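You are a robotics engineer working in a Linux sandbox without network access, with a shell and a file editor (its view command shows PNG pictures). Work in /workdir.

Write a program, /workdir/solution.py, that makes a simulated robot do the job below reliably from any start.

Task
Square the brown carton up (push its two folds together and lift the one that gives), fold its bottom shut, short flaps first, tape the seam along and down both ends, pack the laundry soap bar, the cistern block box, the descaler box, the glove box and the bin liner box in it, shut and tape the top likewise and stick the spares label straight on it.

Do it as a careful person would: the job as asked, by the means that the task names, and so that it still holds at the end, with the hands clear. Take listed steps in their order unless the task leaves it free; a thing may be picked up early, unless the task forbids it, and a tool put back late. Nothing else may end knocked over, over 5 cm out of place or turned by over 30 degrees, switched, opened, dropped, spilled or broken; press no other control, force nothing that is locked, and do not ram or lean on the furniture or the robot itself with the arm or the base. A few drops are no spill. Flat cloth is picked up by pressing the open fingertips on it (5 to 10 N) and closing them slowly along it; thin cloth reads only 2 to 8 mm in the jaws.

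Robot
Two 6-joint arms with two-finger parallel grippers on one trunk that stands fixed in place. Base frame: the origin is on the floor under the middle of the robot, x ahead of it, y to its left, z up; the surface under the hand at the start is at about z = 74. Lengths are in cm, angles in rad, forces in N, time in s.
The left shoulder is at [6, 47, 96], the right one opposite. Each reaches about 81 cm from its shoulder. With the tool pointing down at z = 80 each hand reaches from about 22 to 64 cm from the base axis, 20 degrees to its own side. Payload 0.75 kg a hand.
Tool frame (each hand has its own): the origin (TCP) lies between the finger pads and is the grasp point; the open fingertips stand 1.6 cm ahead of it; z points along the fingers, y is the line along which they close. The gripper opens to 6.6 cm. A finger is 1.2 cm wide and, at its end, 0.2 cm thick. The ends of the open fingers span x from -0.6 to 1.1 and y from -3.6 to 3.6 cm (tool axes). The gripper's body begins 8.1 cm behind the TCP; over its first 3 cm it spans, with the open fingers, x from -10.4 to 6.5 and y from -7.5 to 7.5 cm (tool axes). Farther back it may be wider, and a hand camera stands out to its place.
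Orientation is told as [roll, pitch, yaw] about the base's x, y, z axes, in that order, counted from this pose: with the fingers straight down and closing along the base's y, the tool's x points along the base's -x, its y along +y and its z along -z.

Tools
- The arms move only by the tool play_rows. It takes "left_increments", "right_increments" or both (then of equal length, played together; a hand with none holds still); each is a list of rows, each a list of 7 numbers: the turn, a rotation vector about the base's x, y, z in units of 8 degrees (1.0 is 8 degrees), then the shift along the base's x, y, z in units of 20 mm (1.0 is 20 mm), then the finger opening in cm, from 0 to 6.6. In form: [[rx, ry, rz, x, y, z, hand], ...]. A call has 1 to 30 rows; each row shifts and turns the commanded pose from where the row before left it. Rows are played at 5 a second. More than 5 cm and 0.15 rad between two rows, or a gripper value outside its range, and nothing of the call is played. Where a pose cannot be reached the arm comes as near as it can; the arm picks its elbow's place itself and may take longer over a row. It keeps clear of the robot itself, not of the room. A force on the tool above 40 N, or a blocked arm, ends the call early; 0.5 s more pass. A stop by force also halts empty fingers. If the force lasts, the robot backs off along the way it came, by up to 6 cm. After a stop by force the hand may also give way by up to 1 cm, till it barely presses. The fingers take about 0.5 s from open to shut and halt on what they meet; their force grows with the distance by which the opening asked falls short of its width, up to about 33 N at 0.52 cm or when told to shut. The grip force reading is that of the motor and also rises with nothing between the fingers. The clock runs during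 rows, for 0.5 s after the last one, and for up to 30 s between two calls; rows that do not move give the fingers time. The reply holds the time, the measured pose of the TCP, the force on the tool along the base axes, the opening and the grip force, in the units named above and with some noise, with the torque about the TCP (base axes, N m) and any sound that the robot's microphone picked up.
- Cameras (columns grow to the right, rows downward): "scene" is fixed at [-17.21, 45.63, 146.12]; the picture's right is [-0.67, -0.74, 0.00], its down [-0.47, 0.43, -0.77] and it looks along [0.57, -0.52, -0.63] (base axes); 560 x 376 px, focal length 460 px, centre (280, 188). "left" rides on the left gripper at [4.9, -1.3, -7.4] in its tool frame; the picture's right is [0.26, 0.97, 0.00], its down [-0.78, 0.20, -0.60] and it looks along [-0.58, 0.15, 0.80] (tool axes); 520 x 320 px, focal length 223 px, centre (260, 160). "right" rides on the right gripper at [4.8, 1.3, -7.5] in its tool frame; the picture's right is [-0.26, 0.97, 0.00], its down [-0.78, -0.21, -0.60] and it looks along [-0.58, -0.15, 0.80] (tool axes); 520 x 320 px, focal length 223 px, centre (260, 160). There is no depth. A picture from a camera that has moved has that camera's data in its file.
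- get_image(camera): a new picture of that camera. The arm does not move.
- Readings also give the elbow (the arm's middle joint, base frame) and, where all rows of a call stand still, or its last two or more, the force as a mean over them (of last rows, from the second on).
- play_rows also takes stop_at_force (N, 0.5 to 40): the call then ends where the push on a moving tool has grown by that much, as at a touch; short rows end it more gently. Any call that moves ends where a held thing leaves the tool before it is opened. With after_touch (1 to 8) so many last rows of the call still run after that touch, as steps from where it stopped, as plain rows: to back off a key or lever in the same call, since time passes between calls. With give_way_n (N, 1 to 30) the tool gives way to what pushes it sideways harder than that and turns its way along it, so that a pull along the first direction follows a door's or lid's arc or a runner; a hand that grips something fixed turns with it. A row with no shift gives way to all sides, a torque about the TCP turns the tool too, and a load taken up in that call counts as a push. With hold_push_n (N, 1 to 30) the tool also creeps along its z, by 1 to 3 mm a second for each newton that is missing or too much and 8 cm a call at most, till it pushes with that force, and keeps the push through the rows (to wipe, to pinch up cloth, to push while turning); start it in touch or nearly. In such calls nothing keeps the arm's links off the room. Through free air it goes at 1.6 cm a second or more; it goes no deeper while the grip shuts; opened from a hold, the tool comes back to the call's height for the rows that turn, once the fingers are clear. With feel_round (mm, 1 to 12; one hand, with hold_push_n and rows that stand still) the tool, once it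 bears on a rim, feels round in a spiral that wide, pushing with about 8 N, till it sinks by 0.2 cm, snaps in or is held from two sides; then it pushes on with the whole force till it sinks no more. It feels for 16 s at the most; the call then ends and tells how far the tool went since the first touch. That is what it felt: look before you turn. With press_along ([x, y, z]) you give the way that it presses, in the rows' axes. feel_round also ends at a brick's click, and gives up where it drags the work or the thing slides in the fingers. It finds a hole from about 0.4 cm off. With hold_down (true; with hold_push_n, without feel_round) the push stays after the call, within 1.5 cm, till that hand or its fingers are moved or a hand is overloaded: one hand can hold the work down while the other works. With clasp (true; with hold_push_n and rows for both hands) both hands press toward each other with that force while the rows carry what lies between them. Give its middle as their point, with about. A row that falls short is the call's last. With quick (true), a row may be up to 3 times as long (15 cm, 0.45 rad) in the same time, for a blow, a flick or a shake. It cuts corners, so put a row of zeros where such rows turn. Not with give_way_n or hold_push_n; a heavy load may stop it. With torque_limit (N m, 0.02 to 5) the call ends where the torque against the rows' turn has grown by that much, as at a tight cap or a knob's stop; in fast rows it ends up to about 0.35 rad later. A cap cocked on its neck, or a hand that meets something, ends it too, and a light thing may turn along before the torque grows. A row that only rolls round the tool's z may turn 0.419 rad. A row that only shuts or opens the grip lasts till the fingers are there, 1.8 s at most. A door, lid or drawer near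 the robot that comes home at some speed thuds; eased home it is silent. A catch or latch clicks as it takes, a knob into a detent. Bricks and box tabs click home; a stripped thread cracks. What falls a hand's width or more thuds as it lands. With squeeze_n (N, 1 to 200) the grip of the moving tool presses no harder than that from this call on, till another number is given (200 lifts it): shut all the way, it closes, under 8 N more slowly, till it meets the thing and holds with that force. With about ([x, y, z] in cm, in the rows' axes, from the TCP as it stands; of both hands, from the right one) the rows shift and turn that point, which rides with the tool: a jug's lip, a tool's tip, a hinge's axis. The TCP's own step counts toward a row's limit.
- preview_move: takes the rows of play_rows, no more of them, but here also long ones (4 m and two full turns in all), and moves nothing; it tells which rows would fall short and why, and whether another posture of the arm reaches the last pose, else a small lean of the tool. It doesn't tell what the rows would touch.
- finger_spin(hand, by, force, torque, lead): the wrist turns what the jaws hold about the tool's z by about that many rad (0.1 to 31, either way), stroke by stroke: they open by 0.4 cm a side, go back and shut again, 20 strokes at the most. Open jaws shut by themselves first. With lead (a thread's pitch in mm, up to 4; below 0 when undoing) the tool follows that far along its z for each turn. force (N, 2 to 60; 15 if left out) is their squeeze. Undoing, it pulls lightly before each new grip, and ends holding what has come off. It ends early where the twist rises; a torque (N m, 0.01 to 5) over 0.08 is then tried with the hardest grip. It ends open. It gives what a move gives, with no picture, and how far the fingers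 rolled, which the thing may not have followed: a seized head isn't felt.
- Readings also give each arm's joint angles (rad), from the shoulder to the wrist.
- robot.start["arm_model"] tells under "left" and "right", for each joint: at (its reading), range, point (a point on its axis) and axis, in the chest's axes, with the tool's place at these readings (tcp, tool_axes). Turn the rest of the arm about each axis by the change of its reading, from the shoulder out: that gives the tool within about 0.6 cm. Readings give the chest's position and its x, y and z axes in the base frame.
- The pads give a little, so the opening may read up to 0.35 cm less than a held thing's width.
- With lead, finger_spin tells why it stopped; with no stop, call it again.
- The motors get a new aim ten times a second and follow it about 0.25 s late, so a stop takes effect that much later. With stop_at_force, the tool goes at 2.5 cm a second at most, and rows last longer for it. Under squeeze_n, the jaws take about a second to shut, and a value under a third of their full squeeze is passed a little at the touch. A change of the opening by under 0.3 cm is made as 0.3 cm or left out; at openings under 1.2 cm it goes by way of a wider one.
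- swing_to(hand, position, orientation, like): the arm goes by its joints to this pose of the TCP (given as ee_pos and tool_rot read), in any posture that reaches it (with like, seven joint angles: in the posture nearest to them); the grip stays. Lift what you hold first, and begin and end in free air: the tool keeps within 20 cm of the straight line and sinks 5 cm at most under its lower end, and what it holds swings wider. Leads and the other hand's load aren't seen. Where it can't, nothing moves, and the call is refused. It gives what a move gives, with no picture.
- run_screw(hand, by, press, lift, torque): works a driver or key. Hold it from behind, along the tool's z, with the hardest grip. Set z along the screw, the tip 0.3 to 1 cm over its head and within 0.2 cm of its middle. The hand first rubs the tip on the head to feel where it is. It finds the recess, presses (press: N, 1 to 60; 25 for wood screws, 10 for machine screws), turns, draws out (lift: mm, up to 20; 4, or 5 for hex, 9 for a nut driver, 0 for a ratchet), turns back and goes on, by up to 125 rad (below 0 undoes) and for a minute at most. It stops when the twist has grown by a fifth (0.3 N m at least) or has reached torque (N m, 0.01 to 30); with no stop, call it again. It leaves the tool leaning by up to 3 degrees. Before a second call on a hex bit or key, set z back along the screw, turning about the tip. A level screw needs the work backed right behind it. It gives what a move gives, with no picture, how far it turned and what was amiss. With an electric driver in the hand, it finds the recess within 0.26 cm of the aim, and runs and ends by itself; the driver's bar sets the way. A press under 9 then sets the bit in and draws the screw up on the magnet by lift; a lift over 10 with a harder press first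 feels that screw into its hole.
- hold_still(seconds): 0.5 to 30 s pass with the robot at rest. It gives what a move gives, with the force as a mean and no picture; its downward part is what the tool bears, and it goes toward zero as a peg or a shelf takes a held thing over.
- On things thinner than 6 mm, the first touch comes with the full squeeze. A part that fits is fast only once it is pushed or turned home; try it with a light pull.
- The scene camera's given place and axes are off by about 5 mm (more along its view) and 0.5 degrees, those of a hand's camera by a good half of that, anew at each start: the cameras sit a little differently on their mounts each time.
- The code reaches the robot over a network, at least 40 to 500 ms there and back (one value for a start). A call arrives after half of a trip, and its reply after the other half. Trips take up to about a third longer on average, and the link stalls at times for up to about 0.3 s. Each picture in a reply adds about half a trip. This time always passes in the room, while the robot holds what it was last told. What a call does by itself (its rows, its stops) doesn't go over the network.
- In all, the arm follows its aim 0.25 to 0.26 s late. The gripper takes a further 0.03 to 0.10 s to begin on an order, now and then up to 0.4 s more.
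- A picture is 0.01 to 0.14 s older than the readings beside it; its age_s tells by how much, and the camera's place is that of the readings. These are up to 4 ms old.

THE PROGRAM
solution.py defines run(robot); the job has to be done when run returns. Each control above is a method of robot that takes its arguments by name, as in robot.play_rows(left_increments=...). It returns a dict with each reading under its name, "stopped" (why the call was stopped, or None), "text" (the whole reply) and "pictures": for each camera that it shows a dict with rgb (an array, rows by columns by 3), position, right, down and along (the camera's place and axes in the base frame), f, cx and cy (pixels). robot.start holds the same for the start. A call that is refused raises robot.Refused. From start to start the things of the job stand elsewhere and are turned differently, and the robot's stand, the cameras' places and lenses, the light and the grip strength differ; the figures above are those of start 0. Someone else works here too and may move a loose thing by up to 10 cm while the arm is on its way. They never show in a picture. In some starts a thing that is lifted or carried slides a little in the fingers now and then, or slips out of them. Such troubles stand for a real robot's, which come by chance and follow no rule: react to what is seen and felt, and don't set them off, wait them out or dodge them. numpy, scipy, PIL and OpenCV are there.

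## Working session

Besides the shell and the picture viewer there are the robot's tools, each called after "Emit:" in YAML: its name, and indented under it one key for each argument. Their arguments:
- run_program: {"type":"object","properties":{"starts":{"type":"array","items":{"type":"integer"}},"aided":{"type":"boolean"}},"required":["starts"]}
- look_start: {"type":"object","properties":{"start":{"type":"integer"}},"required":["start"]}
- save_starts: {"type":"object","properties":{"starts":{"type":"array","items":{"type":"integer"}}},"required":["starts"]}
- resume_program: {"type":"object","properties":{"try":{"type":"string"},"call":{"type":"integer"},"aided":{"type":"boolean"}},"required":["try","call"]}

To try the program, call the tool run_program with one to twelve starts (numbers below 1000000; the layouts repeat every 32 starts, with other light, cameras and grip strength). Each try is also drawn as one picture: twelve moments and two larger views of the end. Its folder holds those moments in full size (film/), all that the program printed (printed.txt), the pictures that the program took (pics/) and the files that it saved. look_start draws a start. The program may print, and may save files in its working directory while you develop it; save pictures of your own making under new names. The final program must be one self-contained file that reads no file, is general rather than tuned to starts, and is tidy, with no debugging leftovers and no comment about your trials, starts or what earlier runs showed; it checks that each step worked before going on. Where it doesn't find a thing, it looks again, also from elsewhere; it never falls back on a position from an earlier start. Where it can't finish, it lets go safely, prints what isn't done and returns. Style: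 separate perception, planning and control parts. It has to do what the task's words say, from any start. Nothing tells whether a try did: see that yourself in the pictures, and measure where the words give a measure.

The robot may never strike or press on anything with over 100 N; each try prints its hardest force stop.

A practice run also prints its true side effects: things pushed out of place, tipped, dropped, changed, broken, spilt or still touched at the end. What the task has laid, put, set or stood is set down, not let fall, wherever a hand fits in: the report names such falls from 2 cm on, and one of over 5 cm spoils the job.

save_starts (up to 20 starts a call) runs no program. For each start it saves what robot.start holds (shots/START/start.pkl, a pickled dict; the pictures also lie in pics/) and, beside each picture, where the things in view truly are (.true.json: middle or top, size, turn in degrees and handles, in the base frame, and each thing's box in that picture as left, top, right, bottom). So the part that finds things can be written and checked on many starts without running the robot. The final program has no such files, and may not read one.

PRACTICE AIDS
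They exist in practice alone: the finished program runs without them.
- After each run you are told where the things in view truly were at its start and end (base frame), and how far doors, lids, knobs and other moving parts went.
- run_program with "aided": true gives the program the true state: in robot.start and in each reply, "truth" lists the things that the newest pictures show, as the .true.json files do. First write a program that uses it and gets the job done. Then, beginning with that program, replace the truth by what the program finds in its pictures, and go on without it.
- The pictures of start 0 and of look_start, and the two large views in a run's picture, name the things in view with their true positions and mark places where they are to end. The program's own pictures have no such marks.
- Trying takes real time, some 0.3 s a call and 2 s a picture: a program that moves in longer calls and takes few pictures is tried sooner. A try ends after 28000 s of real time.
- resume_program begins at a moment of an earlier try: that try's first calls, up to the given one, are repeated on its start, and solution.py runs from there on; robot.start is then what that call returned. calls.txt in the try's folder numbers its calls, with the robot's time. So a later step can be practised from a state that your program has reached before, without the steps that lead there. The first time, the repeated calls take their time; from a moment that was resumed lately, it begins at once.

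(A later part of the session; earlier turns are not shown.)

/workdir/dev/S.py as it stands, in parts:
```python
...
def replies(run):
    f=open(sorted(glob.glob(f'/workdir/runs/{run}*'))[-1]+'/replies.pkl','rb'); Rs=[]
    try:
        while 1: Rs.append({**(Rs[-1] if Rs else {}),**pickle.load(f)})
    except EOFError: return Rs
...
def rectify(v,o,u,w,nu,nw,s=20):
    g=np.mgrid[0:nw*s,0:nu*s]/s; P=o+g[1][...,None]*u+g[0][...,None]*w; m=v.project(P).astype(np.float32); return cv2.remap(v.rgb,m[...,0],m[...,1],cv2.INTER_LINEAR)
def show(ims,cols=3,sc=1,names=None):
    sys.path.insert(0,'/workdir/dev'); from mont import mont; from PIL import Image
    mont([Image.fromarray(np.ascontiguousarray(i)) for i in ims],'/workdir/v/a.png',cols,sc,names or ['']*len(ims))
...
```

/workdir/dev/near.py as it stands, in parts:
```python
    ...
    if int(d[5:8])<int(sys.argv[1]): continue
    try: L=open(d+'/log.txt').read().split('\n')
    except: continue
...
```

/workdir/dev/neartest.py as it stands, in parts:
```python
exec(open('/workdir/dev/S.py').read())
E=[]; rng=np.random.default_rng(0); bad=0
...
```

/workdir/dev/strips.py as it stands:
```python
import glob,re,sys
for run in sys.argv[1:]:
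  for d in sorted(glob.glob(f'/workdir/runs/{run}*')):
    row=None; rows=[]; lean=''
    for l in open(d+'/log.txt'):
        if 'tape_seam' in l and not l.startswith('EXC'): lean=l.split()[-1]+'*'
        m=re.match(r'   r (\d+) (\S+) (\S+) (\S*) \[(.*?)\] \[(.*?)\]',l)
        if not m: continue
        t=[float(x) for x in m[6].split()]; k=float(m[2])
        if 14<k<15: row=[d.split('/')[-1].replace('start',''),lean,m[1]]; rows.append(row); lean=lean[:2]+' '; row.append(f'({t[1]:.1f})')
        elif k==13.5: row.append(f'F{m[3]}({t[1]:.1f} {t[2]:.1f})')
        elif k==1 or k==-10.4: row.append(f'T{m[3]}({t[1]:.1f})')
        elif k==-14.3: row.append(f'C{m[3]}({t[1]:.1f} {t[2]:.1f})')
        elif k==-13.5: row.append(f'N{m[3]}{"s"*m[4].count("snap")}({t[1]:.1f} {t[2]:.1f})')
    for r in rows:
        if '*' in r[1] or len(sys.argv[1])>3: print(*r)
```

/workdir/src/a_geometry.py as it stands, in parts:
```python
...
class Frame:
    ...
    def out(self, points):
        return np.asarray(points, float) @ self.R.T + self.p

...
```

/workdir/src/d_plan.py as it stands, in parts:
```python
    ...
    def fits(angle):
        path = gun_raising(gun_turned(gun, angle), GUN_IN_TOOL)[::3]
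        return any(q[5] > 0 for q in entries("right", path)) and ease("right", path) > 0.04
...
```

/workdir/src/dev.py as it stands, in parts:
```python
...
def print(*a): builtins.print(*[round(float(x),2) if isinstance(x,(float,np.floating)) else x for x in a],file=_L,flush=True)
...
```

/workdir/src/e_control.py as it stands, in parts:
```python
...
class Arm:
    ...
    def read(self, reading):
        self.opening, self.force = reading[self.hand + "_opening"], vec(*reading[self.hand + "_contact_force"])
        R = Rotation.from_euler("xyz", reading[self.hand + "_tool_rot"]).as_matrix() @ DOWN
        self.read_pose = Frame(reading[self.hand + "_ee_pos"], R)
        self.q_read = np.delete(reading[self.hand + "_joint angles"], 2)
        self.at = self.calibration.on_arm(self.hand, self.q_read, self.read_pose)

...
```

```bash
cd /workdir && export OMP_NUM_THREADS=1 && for r in 138 145 148 151 161 166; do python3 dev/strips.py $r | grep -E "N[0-9-]+s|C[0-9-]+s|N0|N1"; done; cat src/dev.py; cat src/devend.py
```

```text
138_47 66* 586 (0.2) F2(0.7 -0.5) T4(1.4) T6(1.8) C0(1.5 0.3) N2s(0.8 -5.0)
138_48 66* 693 (0.5) F2(0.3 -0.6) T4(0.3) T6(0.4) C0(0.3 0.2) N1s(-1.0 -5.6)
138_52 78* 243 (-0.2) F3(0.5 -0.7) T4(0.9) T5(0.2) C0(-0.3 0.0) N1(-1.2 -7.3)
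138_52 66* 648 (0.2) F2(0.7 -0.4) T3(0.7) T6(1.0) C0(1.9 0.2) N0ss(-0.2 -7.3)
138_60 78* 243 (0.1) F2(0.5 -0.9) T4(0.5) T5(0.7) C0(0.1 0.0) N1(-0.9 -6.9)
145_68 66* 657 (0.5) F3(0.9 0.6) T3(0.8) T4(1.1) C0(0.6 -0.3) N0s(0.5 -3.6)
148_81 66* 676 (0.0) F2(0.0 -0.1) T4(0.3) T6(0.5) C0(0.4 -1.0) N0ss(-0.2 -5.4)
148_87 66* 644 (-0.0) F3(-0.3 -0.2) T4(0.6) T5(1.1) C0(0.8 -0.4) N2s(0.2 -4.8)
151_101 66* 617 (-0.2) F2(0.2 -0.2) T4(-0.4) T6(0.0) C0(-0.3 -0.8) N0ss(-0.7 -4.9)
151_101 66* 737 (-0.2) F2(-0.2 -0.2) T4(0.1) T6(0.4) C0(0.3 -0.7) N0ss(0.0 -5.2)
151_101 66* 1029 (-0.5) F2(0.1 -0.4) T4(-0.9) T6(-0.7) C0(-1.1 -1.0) N1s(0.9 -4.9)
151_103 78* 264 (-0.2) F3(0.1 -0.4) T4(-0.2) T5(0.5) C0(-0.1 -1.1) N1(1.6 -4.0)
151_110 78* 329 (1.1) F3(-0.0 0.2) T4(0.3) T6(0.8) C0(-0.3 -0.3) N1(2.0 -3.3)
161_113 66* 645 (0.1) F2(0.2 -0.7) T4(0.4) T6(0.3) C0(-0.1 -0.6) N2s(0.3 -5.0)
161_114 78* 254 (0.2) F2(0.1 -0.5) T5(-0.4) T6(-0.3) C0(-0.9 -1.2) N1(-0.7 -6.6)
161_114 66* 619 (0.1) F2(-0.2 -0.7) T6(0.1) T5(-0.0) C0(-0.1 -0.5) N1s(0.5 -4.6)
161_116 66* 629 (0.3) F2(0.9 -0.8) T4(0.3) T5(-0.3) C1(-0.8 -0.4) N2ss(-0.8 -5.1)
166_124 66* 628 (0.5) F3(0.8 -0.9) T4(0.7) T5(0.7) C1(0.1 -0.8) N3s(-1.0 -5.4)
166_128 66* 666 (0.4) F2(0.2 -0.6) T4(0.5) T5(0.8) C1(0.4 -0.5) N2s(-0.6 -5.4)
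166_132 78* 278 (-0.3) F3(-0.6 -0.7) T4(-0.4) T5(-0.3) C0(-0.1 -0.8) N1(0.0 -6.3)
166_132 66* 668 (0.0) F2(0.4 -0.5) T4(0.4) T6(0.3) C0(0.0 -0.3) N3s(-1.0 -4.9)

# ---- dev ----
import builtins, pickle, time, sys, io, base64, zlib, functools
np.set_printoptions(precision=2,suppress=True,linewidth=200)
_L=open('log.txt','w')
def print(*a): builtins.print(*[round(float(x),2) if isinstance(x,(float,np.floating)) else x for x in a],file=_L,flush=True)
def dbg(*a): print('   .',_spy.n,*a)
_S=open('replies.pkl','wb'); _K=open('states.pkl','wb'); _F=open('fits.pkl','wb')
class _P(pickle.Pickler):
    def persistent_id(s,o):
        if isinstance(o,type) and o.__module__==Frame.__module__: return o.__name__
        if isinstance(o,Spy): return '_spy'
class _U(pickle.Unpickler):
    def persistent_load(s,n): return globals()[n]
def _dumps(o): f=io.BytesIO(); _P(f).dump(o); return zlib.compress(f.getvalue(),1)
View.__getstate__=lambda v:{**v.__dict__,'known':{},'hsv':None,'rgb':None}
View.__copy__=lambda v:(o:=object.__new__(View),o.__dict__.update(v.__dict__))[0]
class Spy:
    def __init__(s,r):
        global _spy; _spy=s; s.r=r; s.start=r.start; s.Refused=r.Refused; s.T={}; s.n=FROM; s.np=0; s.job=None; s.note(r.start)
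    def save(s): pickle.dump((s.n,_dumps((s.job,s.T))),_K); _K.flush()
    def note(s,o):
        s.new={t['name']:dict(t,n=s.n) for t in o.get('truth') or []}; s.T.update(s.new)
        pickle.dump({k:v for k,v in o.items() if k!='pictures'},_S); _S.flush()
    def __getattr__(s,k):
        def f(**kw):
            try: o=getattr(s.r,k)(**kw)
            except s.Refused as e: print('  ! refused',s.n,k,str(e)[:150]); raise
            s.n+=1; s.note(o); s.np+=k=='get_image'
            if k!='get_image':
                e=[l[:200] for l in o['text'].split('\n') if l and not l.startswith(('left_','right_','chest','clock','left joints','right joints','stops so')) and 'squeeze' not in l and set(l.replace(',','').split())-{'heard:','rip','snap'}]
                if e: print('  !',s.n,e)
            return o
        return f
def pic(*cams):
    return [_spy.job.eyes.view(c) for c in cams or ('scene',)]
def fr(f): return None if f is None else f'({f.p[0]:.1f} {f.p[1]:.1f} {f.yaw:.0f})'
def true_of(name):
    T=_spy.T
    if name in ITEMS and name in T: return upright(*T[name]['centre'],T[name]['yaw'])
    if name==FLAT: t=T['brown carton inside']; R=rot(Z,t['yaw']); return Frame(vec(*t['top'][:2],74)+R@vec(8.5,4.8,0),R)
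    if name==GUN and 'red tape gun' in T: g=T['red tape gun']; R=rot(Z,g['yaw'])@rot(X,180*(g['tilt']>170)); return Frame(g['handles'][0]+R@vec(7.25,0,0),R)
    if name==LABEL and 'spares label' in T: t=T['spares label']; return upright(*t['centre'],t['yaw']+90)
def err(name,f):
    t=true_of(name)
    return '' if t is None or f is None else f'e({f.p[0]-t.p[0]:.1f} {f.p[1]-t.p[1]:.1f} {wrap(f.yaw-t.yaw):.0f})'
def hinges():
    return ' '.join(''.join(w[0] for w in n.split()[2:4])+f"{t['now']:.0f}" for n,t in sorted(_spy.T.items(),key=lambda a:a[0].split()[3:]+a[0].split()) if 'now' in t and abs(t['now'])>2.5 and 'right wall' not in n and 'back wall' not in n)
def carton_true():
    g=lambda n:_spy.T.get('brown carton'+n); P=[p for p in ((g(''),g(' back wall')),(g(' left wall'),g(' right wall'))) if None not in p]
    if P: a,b=max(P,key=lambda p:min(p[0]['n'],p[1]['n'])); return (vec(*a['centre'])+b['centre'])/2
def _wrap(cls,name,before=None,after=None):
    f=getattr(cls,name) if cls else globals()[name]
    @functools.wraps(f)
    def g(*a,**k):
        if before: before(*a,**k)
        o=f(*a,**k)
        if after: after(o,*a,**k)
        return o
    setattr(cls,name,g) if cls else globals().__setitem__(name,g)
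def _step(name):
    def before(s,*a,**k): _spy.save(); print(_spy.n,name,*[x[:7] if isinstance(x,str) else x for x in a if isinstance(x,(str,int,float,np.number))])
    _wrap(Job,name,before)
for _n in STEPS:
    if hasattr(Job,_n): _step(_n)
def _rec(kind,*data): pickle.dump((_spy.n,kind,_dumps((data,_spy.T,_spy.job.eyes.white))),_F); _F.flush()
_wrap(Body,'picture',after=lambda v,*a:setattr(v,'k',_spy.np))
def _found(o,s,name,*a,**k):
    t=true_of(name)
    if t is not None and not alike(Frame((*o.p[:2],t.p[2]),o.R),t,.8,3) or VERB or name==FLAT: print('   f',_spy.n,name[:7],fr(o),err(name,o))
_wrap(Eyes,'find',after=_found)
def _finder(name,f):
    def g(views):
        o=f(views); _rec(name,views,o)
        if o is None: print('   none',_spy.n,name,len(views))
        return o
    return g
Eyes.FINDERS={n:_finder(n,f) for n,f in Eyes.FINDERS.items()}
_wrap(Eyes,'survey',after=lambda o,s:print('  ','edge',round(s.world.near_edge,1),*[n[:3]+fr(f)+err(n,f) for n,f in s.world.things.items() if n not in (FEEDER,*ITEMS)]))
def _carton(o,guess,views):
    _rec('carton',views,o,guess); t=carton_true()
    print('   c',_spy.n,len(views),*(('none',t) if o is None else (fr(footing(o)),f'sh{o.shear:.0f}',o.flaps.round().astype(int),'' if t is None else f'e{(o.p-t).round(1)} y{_spy.T["brown carton"]["yaw"]}')),hinges())
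_wrap(None,'find_carton',after=_carton)
def _held(o,shape,tool,held,views,*a):
    _rec('held',views,o,tool,held)
    if o is None or not alike(o,held,1.,8) or VERB: print('   h',_spy.n,o and ((o.p-held.p).round(1),round(np.degrees(to_rotvec(o.R@held.R.T)[1]))))
_wrap(None,'find_held',after=_held)
_wrap(Job,'roll',after=lambda o,s,rim,k:print('   r',_spy.n,k[-1][0],o,'snap'*s.body.heard.count('snap'),rim.into(s.arm['right'].at.out(s.arm['right'].contact)).round(1),true_roller().round(1),np.linalg.norm(s.arm['right'].give).round(1)))
def _near(o,shape,frame,views):
    n=next((k for k,f in SHAPES.items() if f is shape),'?'); _rec('near '+n,views,o,frame); t=true_of(n)
    if o is None or t is not None and not alike(Frame((*o.p[:2],t.p[2]),o.R),t,.7,3) or VERB: print('   g',_spy.n,n[:7],err(n,frame),'->',o and err(n,o))
_wrap(None,'find_near',after=_near)
def _wf(o,s,k,**kw): k[-1].squeeze>=3 and print('   w',_spy.n,f"{k[-1].opening} a{o:.2f} h{_spy.T['brown carton left wall']['now']}",*[f"{a.give[2]:.2f}" for a in s.arm.values()])
_wrap(Job,'work_folds',after=_wf)
_fl=find_label
def find_label(views,*a):
    o=_fl(views,*a); _rec('stuck',views,o); print('   L',fr(o),err(LABEL,o)); return o
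def inside():
    F=upright(*carton_true()[:2],74,wrap(_spy.T['brown carton']['yaw'],180))
    return ' '.join(f"{n[:3]}{F.into(t['centre']).round(1)}{wrap(t['yaw']-F.yaw,180):.0f}"+(f"t{t['tilt']}" if t['tilt'] else '') for n,t in _spy.T.items() if n in ITEMS and np.abs(F.into(t['centre'])[:2]).max()<12)
_wrap(Job,'pack',after=lambda *a:print('   in',inside()))
_wrap(None,'area_inside',after=lambda o,c,col,v:(_rec('inside',[v],c),2<o<15 and print('   none? area',_spy.n,o)))
def _tails(o,s):
    c=s.world.things[CARTON]; V=sum((s.eyes.tour('right',end_poses(c.rim,e),1) for e in (1,-1)),[]); _rec('tails',V,c)
_wrap(Job,'return_gun',after=_tails)
def job(robot):
    r=Spy(robot)
    r.job=N=Job(r)
    if STATE:
        r.job,r.T=_U(io.BytesIO(zlib.decompress(base64.b64decode(STATE)))).load(); O=r.job
        for o,n in ((O,N),(O.body,N.body),(O.eyes,N.eyes),(O.world,N.world),*((O.arm[h],N.arm[h]) for h in HANDS)): o.__dict__={**n.__dict__,**o.__dict__}
    return r.job
def true_rim():
    T=_spy.T; f,b=T['brown carton'],T['brown carton back wall']; return upright(*(vec(*f['centre'])+b['centre'])/2+5.3*Z,wrap(f['yaw'],180))
def true_roller():
    rim=true_rim(); t=_spy.T['red tape gun']; c,h=vec(*t['centre']),vec(*t['handles'][0]); n=-rim.R[:,1]
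    u=rot(n,-np.degrees(np.arctan2(1.8,9.3)))@unit(c-h); n=unit(n-u*(n@u)); return rim.into(Frame(h+7.25*u,np.column_stack([u,np.cross(n,u),n])).out(ROLLER))
def true_gun():
    rim=true_rim(); t=_spy.T['red tape gun']; c,h=vec(*t['centre']),vec(*t['handles'][0]); n=-rim.R[:,1]
    u=rot(n,-np.degrees(np.arctan2(1.8,9.3)))@unit(c-h); n=unit(n-u*(n@u)); return Frame(h+7.25*u,np.column_stack([u,np.cross(n,u),n]))
def gun_state():
    a=_spy.job.arm['right']; g=_spy.T['red tape gun']; h,c=a.at.into(g['handles'][0]),a.at.into(g['centre']); d=c-h
    return f"h{h.round(1)} sw{15-np.degrees(np.arctan2(d[2],d[0])):.0f} pry{np.degrees(np.arcsin(d[1]/np.linalg.norm(d)))+11:.1f} o{a.opening} F{a.force.round()}"
def true_lean():
    g=true_gun(); return np.degrees(np.arcsin(g.R[:,0]@true_rim().R[:,0]))
def pieces(J,rim,keys,step=1.0):
    K=[keys[0]]
    for a,b in zip(keys,keys[1:]): K+=[Roll(*k) for k in np.linspace(a,b,2+int(np.hypot(a[0]-b[0],a[1]-b[1])/step-.01))[1:]]
    hold,along=J.arm['left'].want,rim.R[:,0]
    for a,b in zip(K,K[1:]):
        stroke=taping_path(rim,J.gun_held,[a,b]); P=[np.clip(p.push@along,-3,3)*(abs(b.along)>13) for p in stroke]
        J.body.heard=''; J.body.follow({'right':stroke,'left':[hold._replace(push=hold.push-p*along-abs(p)*Z) for p in P]})
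        print(' ',_spy.n,*vec(b.along,b.aside,b.height,b.push_along,b.push_up,b.cant).round(1),repr(J.body.heard),true_roller().round(1),f'L{true_lean():.0f}',gun_state())
def to_far_end(J,lean):
    J.take_gun(); J.check_gun(); rim=J.world.things[CARTON].rim; K=taping_keys(rim,lean,{})
    J.body.travel("right", taping_path(rim, GUN_IN_TOOL, sum(K.values(), [])), [GUN]); J.check_gun(); J.roll(rim,K['reach']); _spy.save(); print(_spy.n,'saved',J.body.reply['right_grip_force'])
    return rim,K
def end_poses(rim, end):
    """Poses from which the right hand's camera sees the near (-1) or far (1) end wall."""
    eyes = (((21, -12, 9), -120), ((21, -17, 9), -80)) if end > 0 else (((-24, -12, 8), 0), ((-22, -8, 11), 0))
    return [gaze("right", rim.out(eye), rim.out((end * HALF_LENGTH, 0, -5)), spin) for eye, spin in eyes]



_run=run
def run(robot):
    import traceback
    try: _run(robot)
    except Exception as e: print('EXC',repr(e),[(f.name,f.lineno) for f in traceback.extract_tb(e.__traceback__)[1:]])
```

```bash
cd /workdir && export OMP_NUM_THREADS=1 && cat dev/S.py | head -60; cat > /tmp/a.py <<'E'
exec(open('/workdir/dev/S.py').read())
import re
ims=[];N=[]
for d in sum((sorted(glob.glob(f'runs/{a}_*')) for a in (145,148,151,161,166,168)),[]):
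    run=d[5:]; L=open(d+'/log.txt').read().split('\n'); off=int(L[0].split()[0])
    rs=[int(l.split()[1]) for l in L if l.startswith('   r') and l.split()[2]=='-13.5' and 'snap' in l]
    if not rs: continue
    R=replies(run)
    for n in rs:
        print(run,n,[[l[7:] for l in R[k-off]['text'].split('\n') if 'heard' in l] for k in range(n-2,n+3)],[R[k-off]['right_opening'] for k in range(n-3,n+1)],R[n-off]['right_grip_force'])
    for n,k,(V,c,*_),T in list(fits(run,'tails'))[1:]:
        end=-1; v=max(V,key=lambda v:end*v.p[0])
        ims.append(rectify(v,c.rim.out((end*12.35,-5*end,1.2)),end*c.R[:,1],-Z,10,11,10)); N.append(run)
show(ims,7,1.6,N)
E
python3 /tmp/a.py; grep -n "^Roll\|def roller_pose" -A14 src/d_plan.py | head -50; grep -n "^ROLLER\|^GUN_IN_TOOL\|^GUN_BODY\|^GUN_" src/*.py
```

```text
import glob,pickle,time,sys,json,os
exec(''.join(open(f).read() for f in sorted(glob.glob('/workdir/src/[a-f]*_*.py'))))
np.set_printoptions(precision=2,suppress=True,linewidth=200)
def things(n):
    T={}
    for c in ('left','right','scene'): T.update({t['name']:t for t in json.load(open(f'/workdir/shots/{n}/pics/000_{c}.true.json'))['things']})
    return T
def flat_of(n):
    t=things(n)['brown carton inside']; R=rot(Z,t['yaw']); return Frame(vec(*t['top'][:2],74)+R@vec(8.5,4.8,0),R)
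def replies(run):
    f=open(sorted(glob.glob(f'/workdir/runs/{run}*'))[-1]+'/replies.pkl','rb'); Rs=[]
    try:
        while 1: Rs.append({**(Rs[-1] if Rs else {}),**pickle.load(f)})
    except EOFError: return Rs
def cal10():
    C=Calibration(); C.offset={'right':np.radians([-.99,-.12,.15,3.49,-.5,-.76]),'left':np.radians([-1.54,-.11,-.39,4.38,2.31,-3.63])}; C.foot={'right':vec(-.09,-.36,.03),'left':vec(.37,.17,-.05)}; return C
def run_view(run,name,C=None):
    from PIL import Image
    f=sorted(glob.glob(f'/workdir/runs/{run}*'))[-1]+'/pics/'+name; j=json.load(open(f+'.json')); j['rgb']=np.array(Image.open(f+'.png').convert('RGB')); cam=name.split('_')[1]; q=None
    if cam!='scene':
        def d(r):
            R=Rotation.from_euler('xyz',r[cam+'_tool_rot']).as_matrix()@DOWN; return np.linalg.norm(R@camera_mount(cam).p+r[cam+'_ee_pos']-j['position'])
        q=np.delete(min(replies(run),key=d)[cam+'_joint angles'],2)
    v=View(cam,j,q); return C.correct(v) if C else v
def rectify(v,o,u,w,nu,nw,s=20):
    g=np.mgrid[0:nw*s,0:nu*s]/s; P=o+g[1][...,None]*u+g[0][...,None]*w; m=v.project(P).astype(np.float32); return cv2.remap(v.rgb,m[...,0],m[...,1],cv2.INTER_LINEAR)
def show(ims,cols=3,sc=1,names=None):
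    sys.path.insert(0,'/workdir/dev'); from mont import mont; from PIL import Image
    mont([Image.fromarray(np.ascontiguousarray(i)) for i in ims],'/workdir/v/a.png',cols,sc,names or ['']*len(ims))
COL={'laundry soap bar':(230,200,0),'cistern block box':(0,80,220),'descaler box':(0,160,60),'glove box':(240,100,160),'bin liner box':(130,60,190),'label feeder':(60,60,60),'spares label':(170,170,170),'red tape gun':(220,0,0)}
def blocks_of(n):
    T=things(n); B={k:Block(t['centre'],rot(Z,t['yaw']),t['size']) for k,t in T.items() if 'tilt' in t and 'brown carton' not in k}
    if 'label feeder' not in B and 'spares label' in B: l=B['spares label']; B['label feeder']=Block(l.out((0,2.5,-3.75)),l.R,(12,11.8,7.5))
    return B
def top_map(B,s=3):
    im=np.full((70*s,130*s,3),255,np.uint8); px=lambda P:np.round(np.c_[(55-P[:,1])*s,(85-P[:,0])*s]).astype(np.int32)
    for x in range(20,85,10): cv2.line(im,(0,(85-x)*s),(130*s,(85-x)*s),(225,225,225) if x!=40 else (190,190,190))
    for y in range(-70,55,10): cv2.line(im,((55-y)*s,0),((55-y)*s,70*s),(225,225,225) if y else (190,190,190))
    for k,b in B.items():
        P=px(b.out(np.array([(1,1,0),(1,-1,0),(-1,-1,0),(-1,1,0)])*b.size/2))
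        cv2.fillPoly(im,[P],COL[k]) if k in COL else cv2.polylines(im,[P],True,(150,90,30) if 'flat' in k else (0,0,0))
    return im,px
class W0:
    table=74
    def __init__(s,n): s.things=blocks_of(n)
def start_views(n):
    s=pickle.load(open(f'/workdir/shots/{n}/start.pkl','rb'))
    return {c:View(c,p,None if c=='scene' else np.delete(s[c+'_joint angles'],2)) for c,p in s['pictures'].items()}
def survey(s):
    """calibrated survey views, truth, calibration, track points"""
    f=sorted(glob.glob(f'/workdir/runs/*_start{s}/views.pkl'))[-1]; D,T=pickle.load(open(f,'rb')); V=[View(n,p,q) for n,q,p in D]
    hid={h:finger_mask([v for v in V if v.name==h]) for h in HANDS}
    if not os.path.exists(f+'.cal'):
        t=time.time(); C,n,tr,miss=calibrate(V,hid); print(s,n,'t',round(time.time()-t,1),'median miss',np.median(miss).round(2),np.bincount(tr.owner[miss<1]))
        for h in HANDS: print('  ',h,np.degrees(C.offset[h]),C.foot[h],C.mount[h].p)
        pickle.dump(({k:(m.p,m.R) for k,m in C.mount.items()},C.foot,C.offset,tr.points[np.unique(tr.track[miss<1])]),open(f+'.cal','wb'))
    m,foot,off,pts=pickle.load(open(f+'.cal','rb')); C=Calibration(); C.mount={k:Frame(*a) for k,a in m.items()}; C.foot,C.offset=foot,off
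    for v in V: v.hidden=hid.get(v.name)
    return [C.correct(v) for v in V],T,C,pts
SURV=sorted({int(f.split('start')[1].split('/')[0]) for f in glob.glob('/workdir/runs/*/views.pkl')})
145_start68 672 [[], [], ['snap, rip, rip, rip'], [], []] [2.18, 2.18, 2.18, 2.37] 32.8
148_start81 691 [[], [], ['snap, rip, snap, rip'], [], []] [2.16, 2.16, 2.16, 2.56] 21.1
148_start87 659 [[], [], ['rip, rip, snap, rip'], [], ['snap']] [2.16, 2.16, 2.16, 2.5] 25.9
151_start101 632 [[], [], ['snap, rip, snap, rip'], [], []] [2.18, 2.18, 2.18, 2.52] 19.8
151_start101 751 [[], [], ['snap, rip, snap, rip'], [], []] [2.18, 2.18, 2.18, 2.55] 20.1
151_start101 773 [[], [], ['snap, rip'], [], []] [2.18, 2.18, 2.18, 2.6] 20.0
151_start101 1044 [[], [], ['rip, snap, rip'], [], ['snap']] [2.18, 2.18, 2.18, 2.55] 19.9
161_start113 660 [[], [], ['rip, snap, rip'], [], ['snap']] [2.2, 2.2, 2.2, 2.52] 21.6
161_start114 634 [[], [], ['snap, rip'], [], ['snap']] [2.2, 2.2, 2.2, 2.5] 20.0
161_start116 644 [[], [], ['snap, rip, snap, rip'], [], ['snap']] [2.2, 2.2, 2.2, 2.55] 20.9
166_start124 643 [[], [], ['rip, rip, snap, rip'], [], ['snap']] [2.18, 2.18, 2.18, 2.54] 24.0
166_start128 681 [[], [], ['rip, snap, rip'], [], ['snap']] [2.2, 2.2, 2.2, 2.56] 21.0
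166_start132 683 [[], [], ['rip, rip, snap, rip'], [], ['snap']] [2.18, 2.18, 2.18, 2.59] 21.1
168_start136 682 [[], [], ['rip, snap, rip'], [], ['snap']] [2.18, 2.18, 2.18, 2.52] 24.2
168_start147 703 [[], [], ['snap, rip, snap, rip'], [], ['snap']] [2.18, 2.18, 2.18, 2.59] 21.1
364:Roll = namedtuple("Roll", "along height lean push_along push_up cant aside twist", defaults=(0,) * 5)
365-
366-
367:def roller_pose(held, *key):
368-    """Carton frame: the gun with its roller at a place by the seam, its handle leaning toward the robot."""
369-    k = Roll(*key)
370-    R = rot(Z, k.twist) @ rot(Y, 90 - k.lean) @ rot(X, 90)
371-    gun = Frame(vec(k.along, k.aside, k.height) - R @ ROLLER, R)
372-    return holding(gun, slid(held, 0, roll=k.cant), vec(k.push_along, 0, k.push_up))
373-
374-
375-def taping_keys(rim, lean, aside):
376-    """By stages: up the far end wall, along the seam toward the robot, and down the near end wall at `lean`.
377-
378-    A push on an end wall cants the gun between the jaws before it bears, so the hand turns ahead by as much.
379-    The roller clears each corner unloaded, because it would climb back over the edge under the push.
380-    The gun is twisted a little against the carton: at the far end so that the arm is not stretched, and at the
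381-    near end so that the wall's push goes through the pads and does not swivel it.
src/b_things.py:141:GUN_HEIGHT, HUB, ROLLER = 2.9, vec(5.7, 2.7, 2.5), vec(16.2, -3.3, 0)
src/b_things.py:146:GUN_LIES = [(0, 0, GUN_HEIGHT), (180, -4, 3.1), (-90, -21, 5.4), (-90, 0, 5.4)]
src/d_plan.py:280:GUN_BODY = np.vstack([block.surface() for block in World.BULK[GUN]])
src/d_plan.py:281:GUN_GRASP = Pose(vec(-1.7, 0, -0.5), tool_axes(rot(Y, -15) @ -Z, X), 0.0)
src/d_plan.py:282:GUN_IN_TOOL = Frame(*GUN_GRASP[:2]).inverse
```

View /workdir/v/a.png

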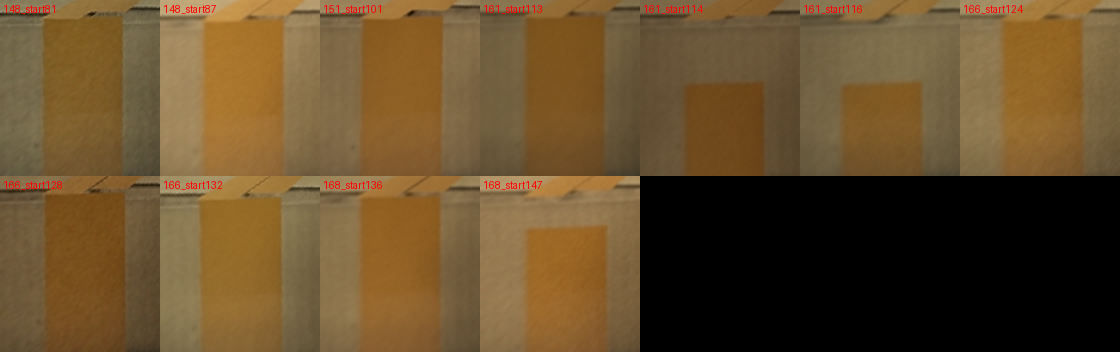

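```bash
cd /workdir && export OMP_NUM_THREADS=1 && grep -n "^def slid" -A10 src/*.py; grep -n "^def holding" -A8 src/*.py; sed -n 136,170p src/b_things.py; grep -n "tape_seam\|take_gun" runs/168_start147/log.txt runs/161_start114/log.txt runs/161_start116/log.txt runs/151_start101/log.txt; cat dev/b; grep -n "snap" keep/src150/f_job.py; ls -d runs/15[2-9]* runs/160*; grep -l "pieces(J" runs/1[3-6]*/solution.py | head -0; for r in runs/15[2-9]* runs/160*; do echo $r $(grep -c "L[0-9]* h\[" $r/log.txt); done
```

```text
src/b_things.py:220:def slid(held, swivel, x=0.0, z=0.0, roll=0.0):
src/b_things.py-221-    """A frame in the tool's frame after it has moved between the pads. To roll, it has to prise them apart."""
src/b_things.py-222-    R = rot(Z, roll) @ rot(Y, swivel)
src/b_things.py-223-    return Frame(vec(x, 0, z) + Z - R @ Z, R).frame(held)
src/b_things.py-224-
src/b_things.py-225-
src/b_things.py-226-def find_held(shape, tool, held, views, support):
src/b_things.py-227-    """Where a thing lies in the tool's frame that lay at `held` in it."""
src/b_things.py-228-    guesses, steps = [(angle, 0, 0) for angle in (-30, -15, 0, 15, 30)], (4, 0.5, 0.5)
src/b_things.py-229-    fit = best_fit(lambda eye, *values: shape(eye, tool.frame(slid(held, *values))), views, guesses, steps, 2)
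src/b_things.py-230-    return slid(held, *fit.refined(steps).values) if fit.support > support else None
--
src/d_plan.py:13:def sliding_paths(flat, goal):
src/d_plan.py-14-    """By hand, just over the flat carton: one stroke of fingertips toward the goal. One hand shifts it, two turn it."""
src/d_plan.py-15-    turn = np.clip(wrap(goal.yaw - flat.yaw), -45, 45) * (np.linalg.norm(goal.p - flat.p) < 3)
src/d_plan.py-16-    hands, apart = (HANDS, 11) if abs(turn) > 5 else (("right",), 0)
src/d_plan.py-17-
src/d_plan.py-18-    def pose_at(hand, part):
src/d_plan.py-19-        tips = upright(*flat.p + part * (goal.p - flat.p), (part - 0.5) * turn).out(apart * SIDE[hand] + 2 * Z)
src/d_plan.py-20-        outward = unit((tips - shoulder(hand)) * (1, 1, 0))
src/d_plan.py-21-        R = tool_axes(0.15 * outward - Z, -outward)
src/d_plan.py-22-        return Pose(tips - TIP * R[:, 2], R, OPEN)
src/d_plan.py-23-    paths = sweep_both(pose_at, [(0,), (1,)], 0.7, 0.05)
src/d_plan.py:285:def holding(gun, held, push=np.zeros(3)):
src/d_plan.py-286-    """The tool's pose that puts the gun, which lies at `held` in the tool's frame, at `gun`."""
src/d_plan.py-287-    R = gun.R @ held.R.T
src/d_plan.py-288-    return Pose(gun.p - R @ held.p, R, 0.0, push)
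src/d_plan.py-289-
src/d_plan.py-290-
src/d_plan.py-291-def tipped(gun, pitch, back, rise=0.0):
src/d_plan.py-292-    """The lying gun tipped up on its nose, which is drawn back."""
src/d_plan.py-293-    level, R = upright(*gun.p, gun.yaw), rot(Y, pitch)
        return np.sum(1 - lines.min(0) / np.median(lines, axis=0)) / (lines.shape[1] + 1)
    return max((upright(x, y, TABLE, yaw + turn) for turn in (0, 180)), key=slits) if fit.support > 0.85 else None


# The gun's frame: origin where the handle begins, x toward the roller, y toward the roll, z up as it lies.
GUN_HEIGHT, HUB, ROLLER = 2.9, vec(5.7, 2.7, 2.5), vec(16.2, -3.3, 0)
CIRCLE = np.array([(cosd(a), sind(a), 0) for a in range(0, 360, 20)])
HANDLE = corners((-13.1, -1.05, -1.2), (-0.1, 1.05, 1.2))
ROLL, TAPE_END = (np.vstack([(*middle[:2], z) + radius * CIRCLE for z in (2.5, -2.5)]) for middle, radius in ((HUB, 5.3), (ROLLER, 1.2)))
# Roll, pitch and the height of the roll's middle: the right side up, upside down, and on edge with the handle down or propped up.
GUN_LIES = [(0, 0, GUN_HEIGHT), (180, -4, 3.1), (-90, -21, 5.4), (-90, 0, 5.4)]


def on_edge(gun):
    return abs(gun.R[2, 2]) < 0.5


def gun_shape(eye, gun):
    """The red handle and hub. From below, a grey plate hides all but the end of the one and the edge of the other."""
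    handle, hub = HANDLE, HUB + 3.6 * CIRCLE
    if gun.into(eye)[2] < 0:
        handle, hub = np.minimum(handle, (-5, 9, 9)), hub[hub[:, 1] > 3.5] * (1, 1, -1)
    return {RED: [gun.out(handle), gun.out(hub)]}


def roll_shape(eye, gun):
    parts = [ROLL[ROLL[:, 1] > 3.5]] if gun.into(eye)[2] < -8 else [ROLL, TAPE_END]
    return {RED_OR_BROWN: [gun.out(part) for part in parts]}


def resting_gun_shape(eye, gun):
    return gun_shape(eye, gun) | (roll_shape(eye, gun) if on_edge(gun) else {})


def find_gun(views):
runs/168_start147/log.txt:33:240 tape_seam 78
runs/168_start147/log.txt:34:240 take_gun
runs/168_start147/log.txt:92:663 tape_seam 66
runs/168_start147/log.txt:93:663 take_gun
runs/161_start114/log.txt:30:220 tape_seam 78
runs/161_start114/log.txt:31:220 take_gun
runs/161_start114/log.txt:86:594 tape_seam 66
runs/161_start114/log.txt:87:594 take_gun
runs/161_start116/log.txt:30:205 tape_seam 78
runs/161_start116/log.txt:31:205 take_gun
runs/161_start116/log.txt:85:604 tape_seam 66
runs/161_start116/log.txt:86:604 take_gun
runs/151_start101/log.txt:33:219 tape_seam 78
runs/151_start101/log.txt:34:219 take_gun
runs/151_start101/log.txt:94:592 tape_seam 66
runs/151_start101/log.txt:95:592 take_gun
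runs/151_start101/log.txt:133:712 tape_seam 66
runs/151_start101/log.txt:134:712 take_gun
runs/151_start101/log.txt:173:831 tape_seam 66
runs/151_start101/log.txt:174:831 take_gun
runs/151_start101/log.txt:224:1004 tape_seam 66
runs/151_start101/log.txt:225:1004 take_gun
#!/bin/bash
# b [k] [RUN CALL]
rm -f /workdir/v/a.png
cd /workdir; if [ "$1" = k ]; then shift; else cat > src/exp.py; fi
python3 - $1 $2 > /tmp/state.py <<'P'
import sys,glob,pickle,base64
st=None; n=int(sys.argv[2]) if len(sys.argv)>2 else 0
if n:
    try:
        f=open(sorted(glob.glob(f'runs/{sys.argv[1]}*'))[0]+'/states.pkl','rb')
        while st is None:
            k,s=pickle.load(f)
            if k==n: st=base64.b64encode(s).decode()
    except (OSError,EOFError): print('no state',file=sys.stderr)
print(f'\nFROM={n}; STATE={st!r}; VERB=0')
print("STEPS='park pack slide_flat square_up stand_up carry shut_and_tape fold_short_flap shut_long_flaps fetch_gun topple_gun settle_gun take_gun lay_gun tape_seam stick_label'.split()")
P
cat src/[a-f]*_*.py /tmp/state.py src/dev.py src/exp.py src/devend.py > solution.py
python3 dev/names.py solution.py
416:        """Take the gun through some keys; gives the number of rips heard, or -1 if the tape snapped before its end.
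428:        return -1 if "snap" in self.body.heard and keys[-1].height > -3 else self.body.heard.split("snap")[0].count("rip")
runs/152_start111
runs/153_start111
runs/154_start111
runs/155_start52
runs/156_start111
runs/157_start101
runs/158_start101
runs/159_start101
runs/160_start101
runs/152_start111 0
runs/153_start111 0
runs/154_start111 0
runs/155_start52 0
runs/156_start111 0
runs/157_start101 13
runs/158_start101 8
runs/159_start101 15
runs/160_start101 0
```

```bash
cd /workdir && for r in 157 158 159; do sed -n '/^def end_poses/,/^_run=run/p' runs/${r}_start101/solution.py | tail -n +6; grep "L[0-9]* h\[\|   r" runs/${r}_start101/log.txt; done; diff <(sed -n '/^def taping_keys/,/^def taping_return/p' keep/src150/d_plan.py) <(sed -n '/^def taping_keys/,/^def taping_return/p' src/d_plan.py)
```

```text
def run(robot):
    J=job(robot); lean=66
    aside=long_flap_path(J.world.things[CARTON], "left", "aside")
    rim,K=to_far_end(J,lean)
    J.roll(rim,K['far end']); J.check_gun(); J.roll(rim,K['far half']); J.body.follow({'left':aside}); J.roll(rim,K['near half']); _spy.save(); print(_spy.n,'saved')
    pieces(J,rim,K['corner'],3); J.check_gun(); _spy.save(); print(_spy.n,'saved'); pieces(J,rim,K['near end'],0.8); pic('right','scene')

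_run=run
   r 617 14.5 0  [14.2 -0.1 -4.5] [13.9 -0.3 -4.5] 0.5
   r 618 13.5 2  [13.7 -0.9  0.3] [13.4 -0.1 -0.2] 0.2
   r 622 1 4  [1.  0.1 1.4] [ 0.3 -0.4  1.5] 0.3
   r 625 -10.4 6  [-10.5  -0.1   1.5] [-11.2   0.    1.5] 0.2
  626 -10.8 0.0 1.6 0.0 -2.0 0.0 '' [-11.5   0.1   1.8] L24 h[-4.4 -0.4 -1.9] sw-2 pry0.8 o2.18 F[ 8.  6. -5.]
  628 -11.5 0.0 1.6 0.0 -1.0 0.0 '' [-11.9   0.2   2. ] L64 h[-4.1 -0.2 -2. ] sw-3 pry0.9 o2.18 F[1. 2. 2.]
  629 -14.3 0.0 1.2 0.0 0.0 0.0 '' [-14.3   0.1   2.1] L65 h[-4.  -0.1 -1.9] sw-3 pry0.5 o2.18 F[1. 2. 1.]
  630 -14.3 0.0 -0.4 0.0 0.0 0.0 '' [-14.4   0.1   0.7] L65 h[-4.1 -0.1 -2. ] sw-3 pry0.3 o2.18 F[-1.  2.  0.]
  633 -13.5 0.0 -0.4 0.0 -0.5 0.0 '' [-13.9   1.    0.2] L65 h[-4.  -0.1 -2. ] sw-3 pry0.2 o2.18 F[-1. -5. -6.]
  634 -13.5 0.3 -0.4 3.0 -0.5 0.0 '' [-13.4   1.1   0.5] L65 h[-4.1 -0.2 -1.9] sw-3 pry1.2 o2.18 F[-3. -6. -0.]
  635 -13.5 0.5 -0.9 4.3 -0.5 6.6 '' [-11.3   0.2   1.4] L71 h[-4.2 -0.2 -1.9] sw-1 pry3.3 o2.24 F[-1. -5. -0.]
  636 -13.5 0.5 -1.6 4.3 -0.6 7.5 '' [-11.    0.5   1.3] L72 h[-4.1 -0.3 -1.9] sw-2 pry3.5 o2.24 F[ 0. -5. -1.]
  637 -13.5 0.6 -2.2 4.3 -0.7 8.4 '' [-10.7   0.5   1.4] L74 h[-4.2 -0.2 -1.9] sw-2 pry2.7 o2.24 F[-0. -4.  3.]
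  638 -13.5 0.6 -2.9 4.3 -0.8 9.2 '' [-10.5   0.4   1.3] L76 h[-4.2 -0.2 -1.9] sw-1 pry1.8 o2.21 F[ 1. -3.  2.]
  639 -13.5 0.7 -3.5 4.3 -0.9 10.1 '' [-10.1   0.4   1.3] L78 h[-4.1  0.  -1.9] sw-1 pry0.4 o2.18 F[-0. -5.  3.]
  640 -13.5 0.7 -4.2 4.3 -1.0 11.0 '' [-10.    0.7   1.2] L79 h[-4.1  0.1 -1.8] sw-1 pry0.2 o2.18 F[-1. -4.  3.]
  641 -13.5 0.3 -3.9 0.0 0.0 11.0 '' [-11.6   1.    1.3] L78 h[-4.2  0.  -1.9] sw-1 pry0.0 o2.18 F[  1.   5. -10.]

def run(robot):
    J=job(robot); lean=66
    rim=J.world.things[CARTON].rim; K=taping_keys(rim,lean,{})
    J.roll(rim,K['corner']); J.check_gun(); _spy.save(); print(_spy.n,'saved',gun_state()); pieces(J,rim,K['near end'][:-1],0.8); pic('right','scene','left')

_run=run
   r 629 -14.3 0  [-14.3   0.   -0.3] [-14.5  -0.2  -0.4] 0.1
  632 -13.5 0.0 -0.4 0.0 -0.5 0.0 '' [-13.9   0.   -1.1] L64 h[-4.  -0.1 -1.9] sw-3 pry0.6 o2.18 F[-2. -5. -3.]
  633 -13.5 0.3 -0.4 3.0 -0.5 0.0 '' [-13.8   0.1  -1.7] L62 h[-4.  -0.3 -1.9] sw-3 pry3.0 o2.26 F[-2. -6.  1.]
  634 -13.5 0.5 -0.9 4.3 -0.5 6.6 '' [-13.9  -0.3  -2.5] L60 h[-3.9 -1.  -1.8] sw-1 pry11.0 o2.44 F[-2. -4.  2.]
  635 -13.5 0.5 -1.6 4.3 -0.6 7.5 '' [-13.8  -0.5  -3.2] L60 h[-3.8 -0.9 -1.8] sw-1 pry11.4 o2.47 F[-3. -5.  2.]
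  636 -13.5 0.6 -2.2 4.3 -0.7 8.4 '' [-13.7  -0.5  -3.8] L61 h[-3.8 -1.  -1.7] sw-1 pry11.4 o2.47 F[-5. -5.  2.]
  637 -13.5 0.6 -2.9 4.3 -0.8 9.2 'snap, rip' [-13.7  -0.6  -4.4] L61 h[-3.8 -1.  -1.7] sw0 pry11.9 o2.47 F[-3. -5.  1.]
  638 -13.5 0.7 -3.5 4.3 -0.9 10.1 '' [-13.6  -0.8  -5. ] L61 h[-3.8 -1.1 -1.6] sw1 pry12.6 o2.52 F[-4. -5.  2.]
  639 -13.5 0.7 -4.2 4.3 -1.0 11.0 'snap, rip' [-13.6  -0.8  -5.7] L61 h[-3.8 -1.1 -1.7] sw1 pry13.2 o2.52 F[-4. -4.  2.]

def run(robot):
    J=job(robot); lean=66
    rim=J.world.things[CARTON].rim; K=taping_keys(rim,lean,{})
    pieces(J,rim,K['near end'],0.4); J.roll(rim,K['cut']); J.body.nudge("left", 7 * Z + 3 * Y); J.body.rest('left'); J.return_gun()

_run=run
  632 -13.9 0.0 -0.4 0.0 -0.2 0.0 '' [-14.2   0.3  -0.8] L64 h[-4.  -0.1 -1.9] sw-3 pry0.5 o2.18 F[-0. -6. -2.]
  633 -13.5 0.0 -0.4 0.0 -0.5 0.0 '' [-13.9   0.   -1.1] L64 h[-4.  -0.1 -1.9] sw-2 pry0.7 o2.18 F[-1. -5.  1.]
  634 -13.5 0.3 -0.4 3.0 -0.5 0.0 '' [-13.9   0.1  -1.6] L62 h[-4.  -0.3 -1.9] sw-2 pry3.1 o2.24 F[-2. -5. -2.]
  635 -13.5 0.4 -0.6 3.6 -0.5 3.3 '' [-13.7  -0.3  -2.1] L61 h[-3.9 -0.6 -1.9] sw-2 pry7.2 o2.34 F[-3. -5. -1.]
  636 -13.5 0.5 -0.9 4.3 -0.5 6.6 '' [-13.7  -0.3  -2.3] L61 h[-3.9 -0.9 -1.8] sw-1 pry10.1 o2.42 F[-4. -5.  1.]
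  637 -13.5 0.5 -1.3 4.3 -0.6 7.1 '' [-13.8  -0.4  -2.9] L60 h[-3.8 -0.9 -1.8] sw-1 pry10.9 o2.44 F[-5. -5.  1.]
  638 -13.5 0.5 -1.6 4.3 -0.6 7.6 '' [-13.8  -0.6  -3.4] L60 h[-3.9 -1.  -1.7] sw-0 pry11.9 o2.47 F[-3. -4.  0.]
  639 -13.5 0.6 -2.0 4.3 -0.7 8.1 '' [-13.7  -0.6  -3.6] L60 h[-3.9 -1.  -1.7] sw-0 pry11.9 o2.47 F[-5. -5.  2.]
  640 -13.5 0.6 -2.4 4.3 -0.7 8.6 'rip' [-13.7  -0.6  -3.8] L61 h[-3.9 -1.  -1.7] sw0 pry11.6 o2.47 F[-4. -5.  1.]
  641 -13.5 0.6 -2.7 4.3 -0.8 9.0 '' [-13.7  -0.9  -4.4] L60 h[-3.9 -1.1 -1.7] sw1 pry12.5 o2.5 F[-4. -5.  2.]
  642 -13.5 0.6 -3.1 4.3 -0.8 9.5 '' [-13.7  -0.8  -4.9] L60 h[-3.9 -1.  -1.6] sw0 pry12.6 o2.5 F[-4. -6.  1.]
  643 -13.5 0.7 -3.5 4.3 -0.9 10.0 '' [-13.8  -0.8  -5.1] L61 h[-3.9 -1.1 -1.6] sw1 pry13.1 o2.52 F[-6. -6.  2.]
  644 -13.5 0.7 -3.8 4.3 -0.9 10.5 '' [-13.6  -0.8  -5.3] L61 h[-3.9 -1.1 -1.6] sw1 pry12.6 o2.52 F[-3. -5.  2.]
  645 -13.5 0.7 -4.2 4.3 -1.0 11.0 'snap, rip' [-13.8  -0.8  -5.9] L61 h[-3.8 -1.2 -1.6] sw1 pry13.7 o2.52 F[-3. -5.  2.]
  646 -13.5 0.3 -3.9 0.0 0.0 11.0 '' [-14.1  -0.6  -4.9] L63 h[-3.8 -1.1 -1.6] sw1 pry13.3 o2.52 F[-1.  5. -9.]
   r 649 -18 -1 snap [-16.2  -0.3  12.1] [-18.6  -1.    8.3] 0.3
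```

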